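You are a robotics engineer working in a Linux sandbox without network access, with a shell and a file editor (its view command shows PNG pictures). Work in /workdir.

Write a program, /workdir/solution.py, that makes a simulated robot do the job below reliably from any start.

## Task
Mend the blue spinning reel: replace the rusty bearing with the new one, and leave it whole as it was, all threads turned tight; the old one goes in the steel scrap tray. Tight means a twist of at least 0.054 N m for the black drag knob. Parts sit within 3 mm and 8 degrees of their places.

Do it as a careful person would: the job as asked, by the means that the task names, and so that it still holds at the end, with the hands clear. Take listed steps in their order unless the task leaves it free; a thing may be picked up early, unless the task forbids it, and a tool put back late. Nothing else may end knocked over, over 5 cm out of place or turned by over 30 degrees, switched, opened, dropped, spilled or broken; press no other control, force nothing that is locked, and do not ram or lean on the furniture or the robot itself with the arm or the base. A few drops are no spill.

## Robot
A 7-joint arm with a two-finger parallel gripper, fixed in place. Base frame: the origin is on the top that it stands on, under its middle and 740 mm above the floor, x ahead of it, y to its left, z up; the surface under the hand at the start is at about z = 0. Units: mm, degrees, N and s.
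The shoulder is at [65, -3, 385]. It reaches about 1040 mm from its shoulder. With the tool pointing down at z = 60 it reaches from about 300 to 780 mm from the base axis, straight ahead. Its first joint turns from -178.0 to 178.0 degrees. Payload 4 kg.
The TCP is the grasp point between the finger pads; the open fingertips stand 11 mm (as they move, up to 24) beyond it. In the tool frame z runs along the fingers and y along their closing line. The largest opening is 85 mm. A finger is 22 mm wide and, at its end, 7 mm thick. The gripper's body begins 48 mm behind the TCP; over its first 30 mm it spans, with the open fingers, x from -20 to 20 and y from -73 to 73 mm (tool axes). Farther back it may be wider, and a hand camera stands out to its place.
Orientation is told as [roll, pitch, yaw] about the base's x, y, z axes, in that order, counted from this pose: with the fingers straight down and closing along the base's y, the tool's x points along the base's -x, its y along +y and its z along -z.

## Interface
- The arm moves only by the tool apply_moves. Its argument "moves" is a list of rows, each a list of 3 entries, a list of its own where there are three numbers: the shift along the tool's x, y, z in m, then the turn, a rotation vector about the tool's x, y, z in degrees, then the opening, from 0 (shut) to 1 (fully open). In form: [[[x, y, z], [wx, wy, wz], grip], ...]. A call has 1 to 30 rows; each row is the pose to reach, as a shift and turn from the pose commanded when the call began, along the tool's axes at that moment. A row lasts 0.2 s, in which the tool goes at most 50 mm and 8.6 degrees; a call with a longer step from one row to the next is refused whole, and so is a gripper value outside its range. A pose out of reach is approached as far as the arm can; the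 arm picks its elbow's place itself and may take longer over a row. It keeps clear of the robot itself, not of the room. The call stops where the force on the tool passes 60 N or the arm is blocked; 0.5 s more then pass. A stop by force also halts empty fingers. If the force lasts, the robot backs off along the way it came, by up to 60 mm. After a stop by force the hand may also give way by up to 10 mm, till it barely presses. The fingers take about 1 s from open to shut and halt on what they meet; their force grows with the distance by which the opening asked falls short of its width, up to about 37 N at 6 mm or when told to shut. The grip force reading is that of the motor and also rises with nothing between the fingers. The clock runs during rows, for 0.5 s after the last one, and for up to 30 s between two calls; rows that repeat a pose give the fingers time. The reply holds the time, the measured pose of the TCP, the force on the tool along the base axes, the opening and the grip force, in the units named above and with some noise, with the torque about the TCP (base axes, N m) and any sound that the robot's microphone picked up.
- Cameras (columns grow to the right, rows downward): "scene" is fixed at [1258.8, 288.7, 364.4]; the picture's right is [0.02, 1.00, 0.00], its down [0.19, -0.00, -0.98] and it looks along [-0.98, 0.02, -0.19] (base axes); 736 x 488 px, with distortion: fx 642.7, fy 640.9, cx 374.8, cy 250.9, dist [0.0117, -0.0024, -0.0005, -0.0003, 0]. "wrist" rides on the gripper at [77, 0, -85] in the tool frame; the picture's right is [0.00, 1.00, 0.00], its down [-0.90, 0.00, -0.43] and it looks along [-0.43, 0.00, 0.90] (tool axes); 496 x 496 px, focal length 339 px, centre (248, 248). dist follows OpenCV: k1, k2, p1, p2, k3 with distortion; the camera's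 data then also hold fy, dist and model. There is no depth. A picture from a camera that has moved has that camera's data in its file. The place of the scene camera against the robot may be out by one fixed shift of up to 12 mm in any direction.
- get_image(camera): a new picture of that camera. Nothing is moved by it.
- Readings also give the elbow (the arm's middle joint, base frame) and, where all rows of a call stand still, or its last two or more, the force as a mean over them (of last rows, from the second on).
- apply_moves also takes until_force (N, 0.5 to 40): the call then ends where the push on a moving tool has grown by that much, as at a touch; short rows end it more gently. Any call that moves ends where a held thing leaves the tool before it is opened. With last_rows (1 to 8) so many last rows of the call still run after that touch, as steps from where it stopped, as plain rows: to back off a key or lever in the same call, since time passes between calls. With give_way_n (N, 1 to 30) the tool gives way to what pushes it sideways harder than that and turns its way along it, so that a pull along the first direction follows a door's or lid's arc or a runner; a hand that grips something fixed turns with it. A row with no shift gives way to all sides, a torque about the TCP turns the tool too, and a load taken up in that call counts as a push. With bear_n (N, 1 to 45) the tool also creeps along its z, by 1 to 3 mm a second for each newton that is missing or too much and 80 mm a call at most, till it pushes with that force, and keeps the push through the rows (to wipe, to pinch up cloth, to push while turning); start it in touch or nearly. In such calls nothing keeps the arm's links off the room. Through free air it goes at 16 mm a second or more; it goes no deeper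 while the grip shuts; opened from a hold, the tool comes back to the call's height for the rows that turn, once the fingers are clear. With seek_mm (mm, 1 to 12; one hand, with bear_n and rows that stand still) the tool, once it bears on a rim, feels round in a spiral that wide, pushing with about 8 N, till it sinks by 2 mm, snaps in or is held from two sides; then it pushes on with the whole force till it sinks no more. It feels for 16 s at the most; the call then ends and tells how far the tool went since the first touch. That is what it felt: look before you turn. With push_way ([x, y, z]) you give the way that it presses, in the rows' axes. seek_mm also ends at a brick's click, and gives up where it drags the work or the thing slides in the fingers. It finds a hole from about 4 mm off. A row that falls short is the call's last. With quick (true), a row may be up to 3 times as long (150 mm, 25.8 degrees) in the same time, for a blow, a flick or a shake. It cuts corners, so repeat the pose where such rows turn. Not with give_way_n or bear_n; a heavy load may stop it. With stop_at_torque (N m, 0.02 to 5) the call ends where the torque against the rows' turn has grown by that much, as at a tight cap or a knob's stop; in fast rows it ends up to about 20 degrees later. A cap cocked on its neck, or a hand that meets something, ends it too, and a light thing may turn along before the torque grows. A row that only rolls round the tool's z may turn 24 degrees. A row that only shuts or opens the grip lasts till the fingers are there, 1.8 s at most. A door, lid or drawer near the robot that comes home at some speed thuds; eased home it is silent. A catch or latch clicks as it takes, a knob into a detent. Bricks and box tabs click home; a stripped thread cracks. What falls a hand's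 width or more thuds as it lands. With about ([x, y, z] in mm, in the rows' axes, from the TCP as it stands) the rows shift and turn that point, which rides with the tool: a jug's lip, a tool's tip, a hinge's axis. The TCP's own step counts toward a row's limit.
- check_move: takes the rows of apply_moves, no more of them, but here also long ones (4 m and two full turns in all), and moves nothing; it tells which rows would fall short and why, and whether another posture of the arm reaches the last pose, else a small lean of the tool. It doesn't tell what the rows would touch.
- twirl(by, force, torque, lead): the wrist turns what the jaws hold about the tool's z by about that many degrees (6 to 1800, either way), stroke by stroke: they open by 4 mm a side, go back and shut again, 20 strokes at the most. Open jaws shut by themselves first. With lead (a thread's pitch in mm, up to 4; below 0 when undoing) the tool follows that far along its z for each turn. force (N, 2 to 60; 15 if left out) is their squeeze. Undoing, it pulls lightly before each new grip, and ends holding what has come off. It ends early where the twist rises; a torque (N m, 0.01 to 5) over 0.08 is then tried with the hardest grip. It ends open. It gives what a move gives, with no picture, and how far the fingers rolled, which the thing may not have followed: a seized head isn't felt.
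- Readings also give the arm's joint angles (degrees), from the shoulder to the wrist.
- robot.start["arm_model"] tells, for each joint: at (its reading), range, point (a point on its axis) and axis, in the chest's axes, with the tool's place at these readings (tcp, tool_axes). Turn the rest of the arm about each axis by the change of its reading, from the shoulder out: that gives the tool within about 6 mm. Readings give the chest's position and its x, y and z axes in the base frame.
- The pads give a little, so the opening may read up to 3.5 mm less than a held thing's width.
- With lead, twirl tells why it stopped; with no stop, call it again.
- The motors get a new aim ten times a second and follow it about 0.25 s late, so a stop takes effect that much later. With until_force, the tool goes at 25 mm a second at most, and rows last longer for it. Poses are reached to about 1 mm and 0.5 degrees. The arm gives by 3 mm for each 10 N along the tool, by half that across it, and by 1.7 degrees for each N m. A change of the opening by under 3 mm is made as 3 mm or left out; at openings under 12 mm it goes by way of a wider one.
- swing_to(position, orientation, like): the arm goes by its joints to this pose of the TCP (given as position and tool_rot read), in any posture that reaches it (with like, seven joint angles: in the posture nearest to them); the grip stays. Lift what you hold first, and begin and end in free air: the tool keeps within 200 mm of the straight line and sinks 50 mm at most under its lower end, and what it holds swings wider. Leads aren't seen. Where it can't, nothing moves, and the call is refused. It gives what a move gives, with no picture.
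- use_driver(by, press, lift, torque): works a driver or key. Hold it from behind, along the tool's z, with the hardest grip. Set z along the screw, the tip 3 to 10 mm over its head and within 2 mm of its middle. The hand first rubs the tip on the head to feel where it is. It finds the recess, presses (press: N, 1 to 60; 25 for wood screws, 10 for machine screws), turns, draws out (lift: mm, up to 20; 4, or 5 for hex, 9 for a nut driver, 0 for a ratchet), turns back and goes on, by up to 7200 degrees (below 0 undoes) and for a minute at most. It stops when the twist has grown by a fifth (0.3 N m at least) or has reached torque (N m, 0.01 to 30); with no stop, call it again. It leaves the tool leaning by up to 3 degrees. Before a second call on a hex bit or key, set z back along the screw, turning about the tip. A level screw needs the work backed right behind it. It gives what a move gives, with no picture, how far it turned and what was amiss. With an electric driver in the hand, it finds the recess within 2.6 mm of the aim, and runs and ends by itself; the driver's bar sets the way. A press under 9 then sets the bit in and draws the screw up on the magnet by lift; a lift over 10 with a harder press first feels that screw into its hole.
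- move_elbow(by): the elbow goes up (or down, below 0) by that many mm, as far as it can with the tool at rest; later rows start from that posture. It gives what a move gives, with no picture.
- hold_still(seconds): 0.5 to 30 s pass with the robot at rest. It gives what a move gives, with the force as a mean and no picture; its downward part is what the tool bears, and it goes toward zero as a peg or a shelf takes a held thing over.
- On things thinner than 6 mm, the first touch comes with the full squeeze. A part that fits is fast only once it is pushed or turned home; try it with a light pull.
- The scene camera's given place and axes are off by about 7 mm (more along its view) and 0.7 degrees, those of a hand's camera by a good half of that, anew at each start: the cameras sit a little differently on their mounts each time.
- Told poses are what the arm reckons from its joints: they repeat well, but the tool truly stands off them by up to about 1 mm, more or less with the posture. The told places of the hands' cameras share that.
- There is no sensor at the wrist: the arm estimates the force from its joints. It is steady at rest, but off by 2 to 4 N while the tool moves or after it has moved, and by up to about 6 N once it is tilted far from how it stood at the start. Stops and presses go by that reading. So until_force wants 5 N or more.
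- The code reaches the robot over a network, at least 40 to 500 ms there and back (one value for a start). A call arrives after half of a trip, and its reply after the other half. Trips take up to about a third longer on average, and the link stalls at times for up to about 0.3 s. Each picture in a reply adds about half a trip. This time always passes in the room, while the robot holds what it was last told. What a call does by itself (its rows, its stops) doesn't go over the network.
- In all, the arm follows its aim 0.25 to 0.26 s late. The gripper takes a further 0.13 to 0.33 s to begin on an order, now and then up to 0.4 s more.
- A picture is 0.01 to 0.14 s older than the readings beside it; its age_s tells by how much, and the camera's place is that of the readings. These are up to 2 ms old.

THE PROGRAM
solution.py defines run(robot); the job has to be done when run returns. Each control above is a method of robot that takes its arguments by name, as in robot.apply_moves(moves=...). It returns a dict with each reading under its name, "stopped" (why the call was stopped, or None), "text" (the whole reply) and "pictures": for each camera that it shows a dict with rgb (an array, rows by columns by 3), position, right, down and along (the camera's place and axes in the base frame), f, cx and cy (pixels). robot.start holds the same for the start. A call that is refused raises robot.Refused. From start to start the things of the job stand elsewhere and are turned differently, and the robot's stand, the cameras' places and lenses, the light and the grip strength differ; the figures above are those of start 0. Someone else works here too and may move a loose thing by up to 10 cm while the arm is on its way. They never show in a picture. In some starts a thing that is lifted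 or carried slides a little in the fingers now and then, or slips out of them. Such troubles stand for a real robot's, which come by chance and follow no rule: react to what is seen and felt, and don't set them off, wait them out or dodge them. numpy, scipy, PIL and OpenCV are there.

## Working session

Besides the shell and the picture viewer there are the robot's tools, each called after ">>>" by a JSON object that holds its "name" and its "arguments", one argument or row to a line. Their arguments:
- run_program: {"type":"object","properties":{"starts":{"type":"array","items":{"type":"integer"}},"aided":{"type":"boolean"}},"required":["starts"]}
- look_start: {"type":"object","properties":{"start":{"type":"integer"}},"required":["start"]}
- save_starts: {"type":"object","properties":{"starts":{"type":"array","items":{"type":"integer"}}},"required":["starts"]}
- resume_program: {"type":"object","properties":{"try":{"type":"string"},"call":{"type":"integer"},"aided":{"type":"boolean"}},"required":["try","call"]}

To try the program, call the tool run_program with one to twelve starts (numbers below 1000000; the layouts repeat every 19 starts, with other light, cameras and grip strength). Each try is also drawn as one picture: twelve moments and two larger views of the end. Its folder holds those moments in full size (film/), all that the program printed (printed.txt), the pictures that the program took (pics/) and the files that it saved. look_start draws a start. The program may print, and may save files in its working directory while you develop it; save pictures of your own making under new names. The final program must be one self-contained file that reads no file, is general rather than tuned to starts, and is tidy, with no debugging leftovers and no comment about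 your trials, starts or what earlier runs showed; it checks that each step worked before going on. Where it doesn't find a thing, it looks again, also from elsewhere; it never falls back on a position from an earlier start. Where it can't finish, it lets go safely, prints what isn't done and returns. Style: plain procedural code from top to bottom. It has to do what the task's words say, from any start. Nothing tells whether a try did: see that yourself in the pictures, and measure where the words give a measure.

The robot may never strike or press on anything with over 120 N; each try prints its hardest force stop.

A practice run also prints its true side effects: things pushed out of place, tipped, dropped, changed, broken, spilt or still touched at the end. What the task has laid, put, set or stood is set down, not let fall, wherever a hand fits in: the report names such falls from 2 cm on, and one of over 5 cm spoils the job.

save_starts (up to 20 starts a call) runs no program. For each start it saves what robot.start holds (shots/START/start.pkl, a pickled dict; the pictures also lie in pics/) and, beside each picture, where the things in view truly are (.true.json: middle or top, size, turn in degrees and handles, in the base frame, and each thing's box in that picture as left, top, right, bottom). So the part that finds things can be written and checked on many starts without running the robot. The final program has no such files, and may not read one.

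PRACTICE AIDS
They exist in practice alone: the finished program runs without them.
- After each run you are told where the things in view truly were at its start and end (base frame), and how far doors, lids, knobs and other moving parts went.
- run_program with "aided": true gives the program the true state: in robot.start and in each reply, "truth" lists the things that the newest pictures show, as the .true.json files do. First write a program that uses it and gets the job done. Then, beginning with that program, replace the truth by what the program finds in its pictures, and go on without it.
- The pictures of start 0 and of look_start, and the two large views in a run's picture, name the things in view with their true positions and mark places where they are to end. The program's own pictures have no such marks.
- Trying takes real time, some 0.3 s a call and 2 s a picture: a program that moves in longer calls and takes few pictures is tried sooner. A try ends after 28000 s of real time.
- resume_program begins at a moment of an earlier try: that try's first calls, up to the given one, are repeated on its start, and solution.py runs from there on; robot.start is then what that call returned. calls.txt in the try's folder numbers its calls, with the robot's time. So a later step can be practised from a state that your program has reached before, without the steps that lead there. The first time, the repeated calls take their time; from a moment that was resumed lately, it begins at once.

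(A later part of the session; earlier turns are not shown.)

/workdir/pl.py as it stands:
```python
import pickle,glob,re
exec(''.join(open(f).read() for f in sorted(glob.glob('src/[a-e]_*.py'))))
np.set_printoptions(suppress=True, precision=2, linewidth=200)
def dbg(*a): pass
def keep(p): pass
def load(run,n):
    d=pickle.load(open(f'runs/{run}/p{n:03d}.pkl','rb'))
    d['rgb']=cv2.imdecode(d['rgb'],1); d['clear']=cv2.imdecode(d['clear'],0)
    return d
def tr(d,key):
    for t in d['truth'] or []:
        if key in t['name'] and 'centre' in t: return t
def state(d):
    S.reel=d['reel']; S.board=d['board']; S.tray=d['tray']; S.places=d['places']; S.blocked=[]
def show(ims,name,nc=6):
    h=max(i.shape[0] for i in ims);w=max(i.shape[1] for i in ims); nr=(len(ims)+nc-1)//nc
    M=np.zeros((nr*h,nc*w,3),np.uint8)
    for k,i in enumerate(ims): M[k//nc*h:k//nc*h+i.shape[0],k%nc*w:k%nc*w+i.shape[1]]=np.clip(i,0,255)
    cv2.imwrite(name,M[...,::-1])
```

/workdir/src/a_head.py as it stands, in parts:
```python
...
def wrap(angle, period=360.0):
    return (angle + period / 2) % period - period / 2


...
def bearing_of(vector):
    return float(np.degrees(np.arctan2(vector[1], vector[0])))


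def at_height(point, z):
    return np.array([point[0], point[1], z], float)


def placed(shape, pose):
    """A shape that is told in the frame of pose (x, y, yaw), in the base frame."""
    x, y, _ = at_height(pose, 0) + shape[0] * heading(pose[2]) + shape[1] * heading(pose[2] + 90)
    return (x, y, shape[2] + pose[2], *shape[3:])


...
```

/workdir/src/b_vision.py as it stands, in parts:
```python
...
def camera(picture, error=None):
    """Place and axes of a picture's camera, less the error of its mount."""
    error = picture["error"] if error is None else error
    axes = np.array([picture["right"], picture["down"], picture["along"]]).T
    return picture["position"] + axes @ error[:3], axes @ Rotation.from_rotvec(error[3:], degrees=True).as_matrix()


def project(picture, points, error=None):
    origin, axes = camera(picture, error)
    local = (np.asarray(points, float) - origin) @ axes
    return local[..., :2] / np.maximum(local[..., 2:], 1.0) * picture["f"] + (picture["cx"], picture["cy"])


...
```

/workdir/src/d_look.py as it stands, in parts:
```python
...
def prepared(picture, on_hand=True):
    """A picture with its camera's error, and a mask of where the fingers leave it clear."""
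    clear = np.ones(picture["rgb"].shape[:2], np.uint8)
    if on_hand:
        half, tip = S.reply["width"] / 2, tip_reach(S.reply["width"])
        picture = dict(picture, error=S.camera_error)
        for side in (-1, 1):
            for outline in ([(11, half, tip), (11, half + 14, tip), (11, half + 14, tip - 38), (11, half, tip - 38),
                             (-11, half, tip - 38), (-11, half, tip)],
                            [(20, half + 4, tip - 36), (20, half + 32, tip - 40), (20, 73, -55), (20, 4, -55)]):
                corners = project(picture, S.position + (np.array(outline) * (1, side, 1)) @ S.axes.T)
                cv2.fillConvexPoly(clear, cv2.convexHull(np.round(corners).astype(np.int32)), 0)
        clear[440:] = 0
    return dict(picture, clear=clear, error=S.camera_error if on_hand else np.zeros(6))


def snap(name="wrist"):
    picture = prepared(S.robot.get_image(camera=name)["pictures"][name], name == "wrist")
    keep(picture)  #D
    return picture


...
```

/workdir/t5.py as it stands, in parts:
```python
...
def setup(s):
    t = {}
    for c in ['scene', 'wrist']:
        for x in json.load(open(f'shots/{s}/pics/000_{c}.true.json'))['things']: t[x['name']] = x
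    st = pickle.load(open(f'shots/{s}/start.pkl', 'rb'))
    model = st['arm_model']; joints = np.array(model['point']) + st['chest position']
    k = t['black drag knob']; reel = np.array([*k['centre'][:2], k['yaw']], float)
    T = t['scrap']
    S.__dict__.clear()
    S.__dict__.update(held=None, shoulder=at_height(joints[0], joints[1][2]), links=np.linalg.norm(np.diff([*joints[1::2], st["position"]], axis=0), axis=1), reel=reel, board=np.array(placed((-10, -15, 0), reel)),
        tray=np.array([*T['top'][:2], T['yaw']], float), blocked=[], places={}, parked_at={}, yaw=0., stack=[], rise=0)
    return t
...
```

```bash
cd /workdir && for s in 4 5 11; do echo "=== $s"; grep -n -B14 -A12 "trying again" runs/015_start$s/log.txt | grep -v -E "likely|lie |is_part" | sed -E 's/\| (reel|tray) [^|]*//g' | cut -c1-200; done
```

```text
=== 4
99-   . apply 14  169.60 (448) [548.7, 102.6, 205.1] [-0.2, -0.1, 101.8] F [1.5, 1.7, 2.0] Tz 0.05 w 45.90 j [29, 28, -71]
100-   . apply 1  171.30 (452) [548.3, 102.3, 204.9] [-0.1, -0.1, 101.9] F [-0.3, 1.5, 2.3] Tz 0.07 w 6.30 j [29, 28, -71]
101-   . apply 15  175.00 (472) [548.8, 102.5, 205.2] [-0.1, -0.3, -78.0] F [-0.5, -0.6, 1.2] Tz 0.01 w 6.90 j [0, -20, 76]
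102-   . apply 1  175.90 (477) [548.6, 102.3, 207.1] [0.0, -0.3, -78.2] F [0.9, -1.4, -0.2] Tz -0.02 w 6.90 j [0, -20, 76]
103-pull 1.90 [0.9, -1.4, -0.2] 5.00
104-   . apply 1 {'until_force': 7.0} 176.90 (480) [548.5, 102.4, 210.4] [0.0, -0.3, -78.2] F [0.3, -1.0, -0.1] Tz -0.05 w 6.90 j [0, -20, 76]
105-spot drag knob [596.77  -9.94  14.  ] offset=[ 0.   0.  21.4] yaw=236.88 lean=0 slide=0 bite=3 room=17.75 cost=1.80
106-   . apply 1  178.50 (484) [548.8, 102.4, 231.7] [0.0, -0.3, -78.2] F [0.3, 1.2, -1.0] Tz -0.03 w 6.30 j [-1, -21, 77]
107-   . apply 6  180.60 (488) [596.7, -10.6, 231.5] [0.3, 0.1, -123.1] F [-1.2, 1.1, 0.8] Tz -0.08 w 6.30 j [-6, -9, 53]
108-PIC 17 new [687, 63, 18] t0 y-144 | spool [548, 102, 148] t0 y45 | knob [597, -10, 205] t1 y57 
109-  taken 0 2633
110-   . apply 1  181.80 (491) [596.7, -10.2, 231.6] [0.3, 0.1, -123.0] F [-1.1, 1.1, 0.8] Tz -0.07 w 6.30 j [-6, -9, 53]
111-   . apply 6  183.40 (494) [597.1, -10.4, 129.0] [0.0, -0.2, -123.0] F [-0.6, 1.6, 2.4] Tz 0.00 w 0.00 j [-6, -8, 52]
112-     >> heard: thud | stopped in row 5: the held thing left the tool; the commanded pose is now the measured one
113:PRINT the drag knob slipped out of the fingers; trying again
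114-   . apply 1  185.00 (495) [597.0, -10.6, 128.9] [0.0, -0.2, -123.0] F [-0.9, 1.6, 2.4] Tz 0.01 w 30.00 j [-6, -8, 52]
115-   . apply 5  186.70 (498) [597.2, -10.2, 232.3] [0.0, -0.2, -123.0] F [0.0, 1.5, -0.6] Tz -0.03 w 30.00 j [-6, -9, 53]
116-   . apply 4  188.20 (499) [543.9, 95.7, 242.6] [0.2, -0.2, -123.0] F [0.1, 0.9, 1.9] Tz -0.07 w 30.00 j [5, -10, 40]
117-PIC 18 new [687, 63, 18] t0 y-144 | spool [548, 102, 148] t0 y45 | knob [597, -10, 22] t0 y57 
118-   . apply 3  189.90 (502) [503.8, 33.7, 242.3] [0.0, -0.1, -122.9] F [1.6, 1.6, 1.1] Tz -0.04 w 30.00 j [-3, -10, 47]
119-PIC 19 new [687, 63, 18] t0 y-144 | gear [548, 102, 141] t0 y45 | spool [548, 102, 148] t0 y45 | knob [597, -10, 22] t0 y57 
120-height on shaft drag knob [ 0.48 -0.3   8.  ] 0.07 0.67
121-   . apply 4  192.20 (506) [561.5, -66.0, 231.8] [-0.2, -0.1, -123.0] F [-0.3, 2.3, 1.3] Tz 0.03 w 30.00 j [-14, -10, 59]
122-PIC 20 new [687, 63, 18] t0 y-144 | spool [548, 102, 148] t0 y45 | knob [597, -10, 22] t0 y57 
124-   . apply 4  194.40 (509) [628.2, 38.0, 232.2] [0.0, -0.3, -123.0] F [1.3, 0.7, 0.7] Tz -0.03 w 30.00 j [-1, -9, 48]
125-PIC 21 new [687, 63, 18] t0 y-144 | spool [548, 102, 148] t0 y45 | knob [597, -10, 22] t0 y57 
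--
218-grasp new bearing offset=[ 0.   0.  21.4] yaw=140 lean=0 slide=0 bite=3 room=27.65 cost=0.15 hold=4.50 width=19.70 opening=32.00 square=True
219-   . apply 2  301.10 (713) [687.7, 63.4, 232.8] [0.0, 0.7, 139.8] F [-0.4, 0.1, 1.4] Tz 0.07 w 31.20 j [12, 14, -40]
220-   . apply 1  302.00 (714) [688.3, 63.9, 232.0] [0.0, -0.2, 139.9] F [-0.7, -0.1, 1.2] Tz 0.07 w 31.20 j [11, 13, -40]
221-   . apply 1  303.10 (716) [688.3, 63.4, 232.0] [-0.2, -0.4, 139.9] F [-0.5, 0.1, 1.0] Tz 0.03 w 38.10 j [11, 13, -39]
222-   . apply 4  304.70 (717) [688.0, 64.5, 95.4] [-0.2, -0.4, 139.9] F [-0.4, 1.3, 1.5] Tz 0.04 w 38.10 j [11, 12, -38]
223-   . apply 1  305.60 (718) [687.9, 63.5, 94.8] [0.1, -0.1, 140.4] F [0.1, 1.1, 1.7] Tz -0.03 w 38.10 j [11, 12, -38]
224-PIC 34 new [687, 63, 18] t0 y-144 | gear [673, 126, 18] t0 y60 | spool [448, -30, 38] t0 y13 | knob [597, -10, 22] t0 y57 
226-   . apply 1  307.30 (721) [687.9, 63.5, 94.7] [0.1, -0.1, 140.4] F [0.1, 1.0, 1.7] Tz -0.03 w 32.10 j [11, 12, -38]
227-   . apply 1  308.40 (723) [687.8, 62.8, 74.5] [0.2, -0.1, 140.4] F [-1.0, 0.8, 0.5] Tz 0.00 w 32.10 j [11, 12, -38]
228-   . apply 9 {'until_force': 7.0} 310.90 (727) [687.2, 62.4, 39.4] [0.2, -0.1, 140.4] F [-0.9, 0.9, 0.2] Tz 0.19 w 32.10 j [10, 11, -38]
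229-   . apply 1  312.60 (729) [687.2, 62.4, 39.6] [0.1, -0.1, 140.4] F [-0.8, 1.0, 0.2] Tz 0.18 w 0.00 j [10, 11, -38]
230-   . apply 1  314.20 (730) [687.2, 62.4, 39.6] [0.1, -0.1, 140.4] F [-0.8, 1.0, 0.2] Tz 0.18 w 32.10 j [10, 11, -38]
231:PRINT the fingers closed to 0.0 mm and missed the new bearing; trying again
232-   . apply 8  316.50 (733) [687.7, 63.4, 232.2] [0.1, 0.0, 140.4] F [-1.6, 0.6, 1.1] Tz -0.02 w 32.10 j [11, 13, -39]
233-   . apply 2  318.50 (736) [638.1, 104.5, 231.6] [0.2, -0.1, 140.4] F [-2.1, 0.3, 0.8] Tz 0.01 w 32.10 j [17, 15, -42]
234-   . apply 1  319.40 (737) [636.8, 106.6, 231.5] [0.2, -0.1, 139.9] F [-2.2, 0.1, 0.6] Tz 0.03 w 32.10 j [18, 15, -43]
235-PIC 35 new [730, 149, 18] t0 y-159 | gear [673, 126, 18] t0 y60 | spool [448, -30, 38] t0 y13 | knob [597, -10, 22] t0 y57 | rusty [671, 230, 22] t0 y45 
238-   . apply 4  322.40 (741) [757.0, 112.6, 232.8] [0.0, 0.1, 139.9] F [-0.4, 1.5, 0.4] Tz 0.02 w 32.10 j [12, 14, -46]
239-PIC 36 new [730, 149, 18] t0 y-159 | gear [673, 126, 18] t0 y60 | spool [448, -30, 38] t0 y13 | knob [597, -10, 22] t0 y57 | rusty [671, 230, 22] t0 y45 
242-grasp new bearing offset=[ 0.   0.  21.4] yaw=140 lean=0 slide=0 bite=3 room=18.36 cost=0.00 hold=4.50 width=19.70 opening=32.00 square=True
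243-   . apply 2  323.90 (744) [730.5, 150.0, 232.8] [0.1, 0.2, 139.9] F [-0.2, -0.4, 1.2] Tz 0.00 w 32.10 j [16, 14, -48]
=== 5
338-grasp drag knob offset=[ 0.   0.  21.4] yaw=177.23 lean=0 slide=0 bite=3 room=13.02 cost=8.26 hold=10.80 width=6.50 opening=24.00 square=True
339-   . apply 15  404.90 (904) [599.0, -255.7, 232.5] [0.0, 0.1, 177.4] F [-0.3, -0.7, -3.1] Tz 0.00 w 68.40 j [-26, 0, 23]
340-   . apply 1  406.40 (905) [599.1, -255.3, 232.0] [-0.1, 0.1, 177.3] F [-1.3, -2.7, -2.9] Tz -0.01 w 30.40 j [-26, 0, 23]
341-   . apply 4  407.80 (907) [600.0, -255.0, 100.9] [-0.1, 0.1, 177.3] F [0.5, 0.4, -0.9] Tz 0.08 w 30.40 j [-26, 0, 23]
342-PIC 50 new [510, -165, 133] t0 y-119 | spool [510, -165, 148] t0 y0 | knob [599, -255, 22] t0 y-5 | rusty [661, -144, 22] t0 y0 
344-   . apply 1  409.10 (910) [599.6, -254.8, 101.2] [-0.1, 0.1, 174.4] F [0.7, 0.3, -3.0] Tz -0.15 w 30.40 j [-25, 1, 20]
345-   . apply 1  410.30 (911) [599.6, -254.9, 101.2] [-0.1, 0.1, 174.4] F [0.6, 0.4, -3.0] Tz -0.14 w 24.40 j [-25, 1, 20]
346-   . apply 1  411.20 (913) [599.4, -255.0, 82.0] [-0.1, 0.2, 174.4] F [-0.7, -0.4, 0.2] Tz 0.01 w 24.40 j [-25, 1, 21]
347-   . apply 9 {'until_force': 7.0} 413.70 (917) [599.3, -255.2, 45.7] [-0.1, 0.1, 174.4] F [0.0, -1.3, 0.1] Tz -0.03 w 24.40 j [-25, 1, 21]
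348-   . apply 1  414.90 (919) [599.2, -255.2, 45.7] [-0.1, 0.1, 174.4] F [0.0, -1.4, 0.1] Tz -0.04 w 0.00 j [-25, 1, 21]
349-   . apply 1  416.40 (921) [599.2, -255.2, 45.6] [-0.1, 0.1, 174.4] F [0.0, -1.2, 0.2] Tz -0.03 w 24.00 j [-25, 1, 21]
350:PRINT the fingers closed to 0.0 mm and missed the drag knob; trying again
351-   . apply 8  418.70 (923) [598.5, -255.1, 232.6] [-0.1, 0.2, 174.4] F [1.7, 0.5, -0.8] Tz -0.05 w 24.00 j [-25, 1, 20]
352-   . apply 3  420.00 (924) [538.9, -225.9, 232.0] [-0.3, 0.3, 154.2] F [0.8, -0.7, -0.8] Tz -0.11 w 24.00 j [-22, 6, 3]
353-PIC 51 new [510, -165, 133] t0 y-119 | spool [510, -165, 148] t0 y0 | knob [674, -228, 22] t0 y2 | rusty [661, -144, 22] t0 y0 
355-   . apply 6  422.60 (929) [718.2, -249.6, 231.3] [-0.2, 0.0, 154.4] F [-0.3, 0.1, -1.4] Tz 0.02 w 24.00 j [-20, 6, -3]
356-PIC 52 new [510, -165, 133] t0 y-119 | spool [510, -165, 148] t0 y0 | knob [674, -228, 22] t0 y2 | rusty [661, -144, 22] t0 y0 
359-grasp drag knob offset=[ 0.   0.  21.4] yaw=183.12 lean=0 slide=0 bite=3 room=16.61 cost=1.16 hold=10.80 width=6.50 opening=24.00 square=True
360-   . apply 4  424.70 (932) [674.0, -228.4, 232.6] [-0.1, 0.3, -176.8] F [1.5, -1.1, -2.6] Tz -0.07 w 24.00 j [-20, 1, 24]
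361-   . apply 1  425.80 (934) [673.9, -228.3, 232.3] [-0.2, 0.2, -176.9] F [1.9, -0.6, -2.0] Tz 0.02 w 29.90 j [-20, 1, 24]
362-   . apply 4  427.40 (935) [674.5, -228.4, 101.3] [-0.2, 0.3, -176.9] F [0.9, -0.8, -2.1] Tz -0.06 w 29.90 j [-20, 1, 24]
=== 11
317-===== fit the spool
318-   . apply 6  426.30 (927) [521.2, -17.2, 232.3] [0.1, 0.2, 135.2] F [1.7, 1.8, -0.1] Tz -0.01 w 36.00 j [12, 22, -30]
319-PIC 42 new [619, 103, 133] t0 y-35 | gear [619, 102, 141] t0 y55 | spool [569, -64, 38] t0 y45 | knob [655, -8, 22] t0 y56 
321-   . apply 3  428.30 (930) [595.6, -91.3, 232.7] [0.3, 0.1, 135.2] F [0.9, 0.7, 0.0] Tz 0.00 w 36.00 j [2, 21, -23]
322-PIC 43 new [619, 103, 133] t0 y-35 | gear [619, 102, 141] t0 y55 | spool [569, -64, 38] t0 y45 | knob [655, -8, 22] t0 y56 
325-grasp spool offset=[ 0.    0.   17.04] yaw=134.90 lean=0 slide=0 bite=3 room=31.40 cost=0.01 hold=39.00 width=56.30 opening=72.00 square=True
326-   . apply 2  430.40 (934) [568.1, -64.7, 232.4] [0.2, 0.4, 134.6] F [3.0, -1.3, -2.5] Tz -0.03 w 36.00 j [6, 21, -26]
327-   . apply 1  432.00 (936) [568.2, -64.3, 232.6] [0.2, 0.3, 134.6] F [3.1, -1.4, -2.4] Tz -0.04 w 78.40 j [6, 21, -26]
328-   . apply 4  433.60 (938) [568.2, -64.4, 125.2] [0.2, 0.3, 134.6] F [-0.2, 0.2, 0.5] Tz 0.00 w 78.40 j [4, 19, -22]
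329-PIC 44 new [619, 103, 133] t0 y-35 | spool [515, -40, 38] t0 y47 | knob [655, -8, 22] t0 y56 
331:PRINT the spool is no longer where it was; trying again
332-   . apply 5  435.80 (944) [568.2, -64.2, 233.4] [0.1, 0.4, 134.7] F [3.2, -0.1, -1.1] Tz 0.02 w 78.40 j [6, 22, -25]
333-   . apply 1  436.80 (945) [568.3, -64.5, 231.4] [0.3, -0.2, 135.1] F [2.1, 0.1, -1.3] Tz -0.02 w 78.40 j [6, 22, -25]
334-   . apply 2  438.00 (947) [521.4, -16.8, 231.8] [0.2, 0.0, 135.1] F [3.6, -1.0, -0.9] Tz -0.04 w 78.40 j [13, 22, -29]
335-PIC 45 new [619, 103, 133] t0 y-35 | gear [619, 102, 141] t0 y55 | spool [487, -27, 38] t0 y48 | knob [655, -8, 22] t0 y56 
337-   . apply 6  440.60 (951) [489.2, -65.0, 232.1] [-0.1, -0.2, 94.8] F [1.4, -0.7, -1.7] Tz 0.01 w 78.40 j [14, 33, -56]
338-PIC 46 new [619, 103, 133] t0 y-35 | spool [487, -27, 38] t0 y48 | knob [655, -8, 22] t0 y56 | rusty [699, 205, 22] t0 y135 
341-grasp spool offset=[ 0.    0.   17.04] yaw=90 lean=0 slide=0 bite=3 room=27.48 cost=0.20 hold=39.00 width=56.30 opening=72.00 square=True
342-   . apply 2  442.60 (955) [485.2, -27.4, 231.3] [0.0, -0.1, 90.2] F [0.4, -0.7, -0.6] Tz -0.03 w 78.40 j [20, 34, -65]
343-   . apply 1  443.60 (956) [485.8, -26.7, 231.0] [0.0, -0.2, 90.2] F [-0.3, -1.1, -1.5] Tz -0.07 w 78.40 j [20, 34, -65]
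```

```bash
cd /workdir && cat > t10.py <<'E'
from pl import *
import json
ims=[]
for s in (0,2,5,8,14,16,6,13):
    P=pickle.load(open(f'shots/{s}/start.pkl','rb'))['pictures']['scene']
    T={x['name']:x for x in json.load(open(f'shots/{s}/pics/000_scene.true.json'))['things']}
    if 'black drag knob' not in T: continue
    k=T['black drag knob']; p=dict(P,error=np.zeros(6)); c=np.array(placed((-30,10,0),(*k['centre'][:2],k['yaw']))[:2]+(100,))
    px=project(p,c); sc=np.linalg.norm(p['position']-c)/p['f']
    M=np.array([[1,0,0],[0,1,0]],float)*2*sc; M[:,2]=245-2*sc*px
    im=cv2.warpAffine(p['rgb'],M,(490,490),flags=cv2.INTER_CUBIC); cv2.putText(im,'%d az %d'%(s,wrap(bearing_of(p['position']-c)-k['yaw'])),(3,20),0,.7,(255,255,0),2); ims.append(im)
show(ims[:6],'m.png',3)
E
python3 t10.py
```

```text
(no output)
```

View /workdir/m.png

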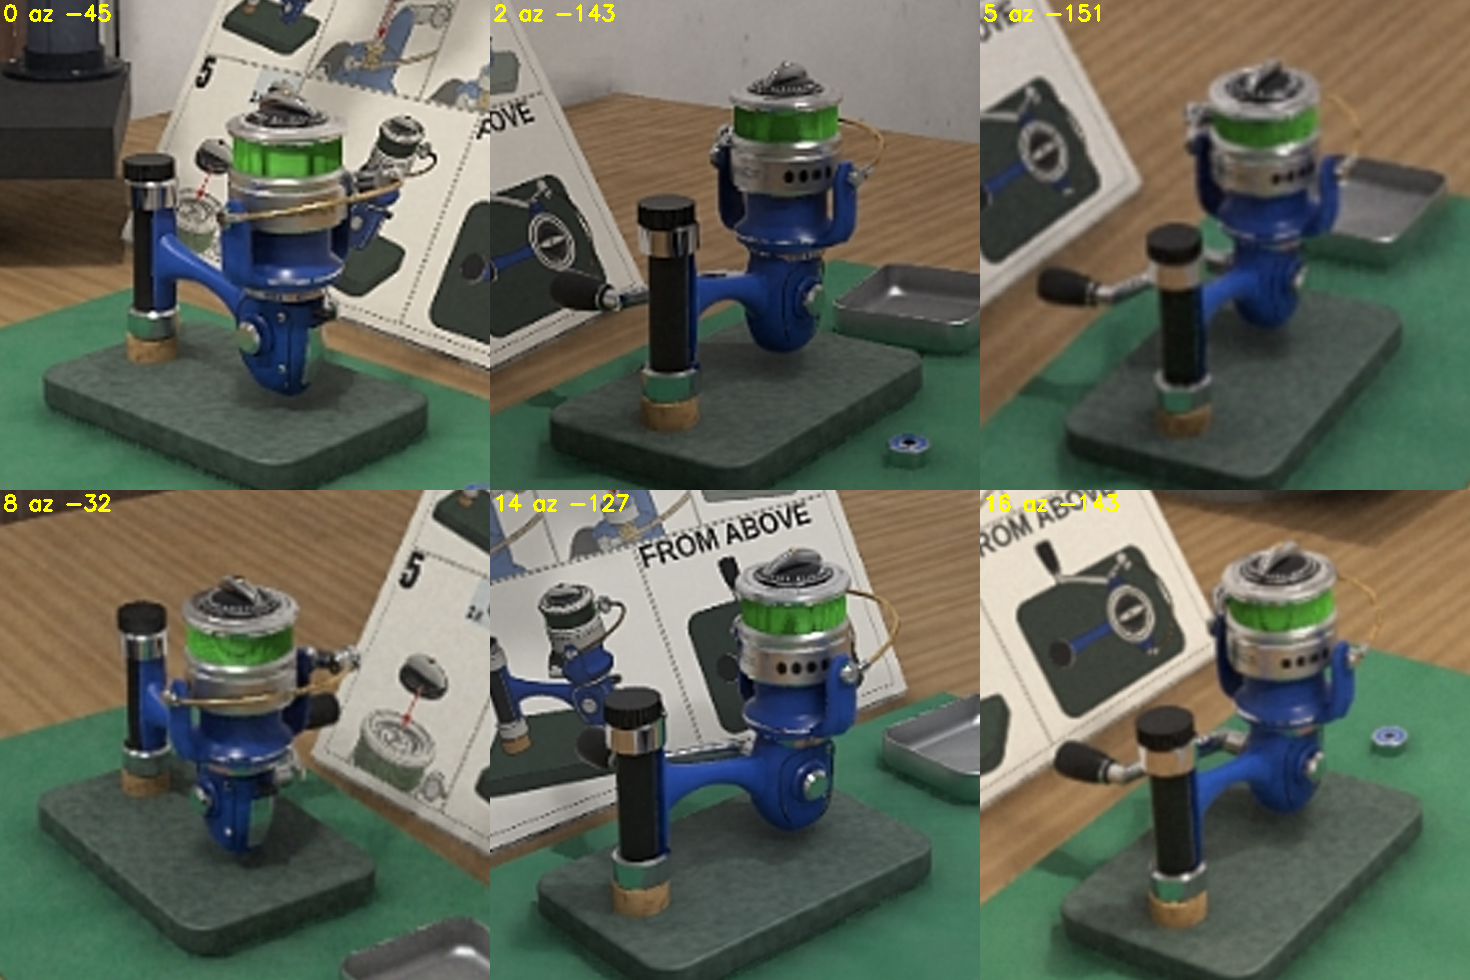

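```bash
cd /workdir && cat > t11.py <<'E'
from pl import *
import json
RODS=[(13,[(-95,0,32),(-95,0,124)]),(10,[(-85,0,86),(-20,0,78)]),(24,[(-2,0,62),(-2,0,80)]),(31,[(0,0,116),(0,0,162)]),
 (10,[(0,-36,134),(0,-34,104),(0,34,104),(0,38,134),(21,51,138)]),
 (3,[(0,-47,134),(28,-43,140),(50,-26,145),(61,2,147),(55,30,145),(38,48,141),(21,53,138)]),
 (7,[(-2,20,72),(-2,38,72),(-59,60,72)]),(11,[(-59,74,72),(-59,88,72)])]
def draw(im,p,pose,M=None,sc=None):
    over_=np.zeros(im.shape[:2],np.uint8)
    for r,pts in RODS:
        m=np.zeros(im.shape[:2],np.uint8)
        for a,b in zip(pts,pts[1:]):
            for q in np.linspace(a,b,25):
                w=at_height(placed((q[0],q[1],0),pose),q[2]); px=project(p,w); rr=r*p['f']/((w-camera(p)[0])@camera(p)[1][:,2])
                if M is not None: px=M[:,:2]@px+M[:,2]; rr*=M[0,0]
                cv2.circle(m,tuple(int(round(v)) for v in px),int(round(rr)),255,-1)
        cv2.drawContours(im,cv2.findContours(m,cv2.RETR_LIST,cv2.CHAIN_APPROX_NONE)[0],-1,(255,0,0),1)
    for z in (28,32):
      for u,v in [(-124,-48),(-124,48),(-114,58),(40,58),(50,48),(50,-48),(40,-58),(-114,-58)]:
        px=project(p,at_height(placed((u,v,0),pose),z))
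        if M is not None: px=M[:,:2]@px+M[:,2]
        cv2.circle(im,tuple(int(round(v)) for v in px),2,(255,255,0) if z==32 else (0,255,255),-1)
ims=[]
for s,(kx,ky) in ((0,(284,98)),(14,(303,74)),(8,(238,101))):
    P=pickle.load(open(f'shots/{s}/start.pkl','rb'))['pictures']['scene']
    T={x['name']:x for x in json.load(open(f'shots/{s}/pics/000_scene.true.json'))['things']}
    k=T['black drag knob']; p=dict(P,error=np.zeros(6)); pose=(*k['centre'][:2],k['yaw']); c=np.array(placed((-30,10,0),pose)[:2]+(100,))
    px=project(p,c); sc=np.linalg.norm(p['position']-c)/p['f']
    M=np.array([[1,0,0],[0,1,0]],float)*2*sc; M[:,2]=245-2*sc*px
    im=cv2.warpAffine(p['rgb'],M,(496,496),flags=cv2.INTER_CUBIC)
    q=M[:,:2]@project(p,at_height(pose,178))+M[:,2]; M[:,2]+=(kx,ky+4)-q
    draw(im,p,pose,M); ims.append(im)
for run,n in (('015_start8',49),('015_start8',50),('015_start6',39),('015_start6',38),('015_start8',47),('015_start14',16)):
    d=load(run,n); t=tr(d,'reel'); im=d['rgb'].copy(); draw(im,d,(*d['reel'][:2],t['yaw'])); ims.append(im)
show(ims,'m.png',3)
E
python3 t11.py
```

```text
(no output)
```

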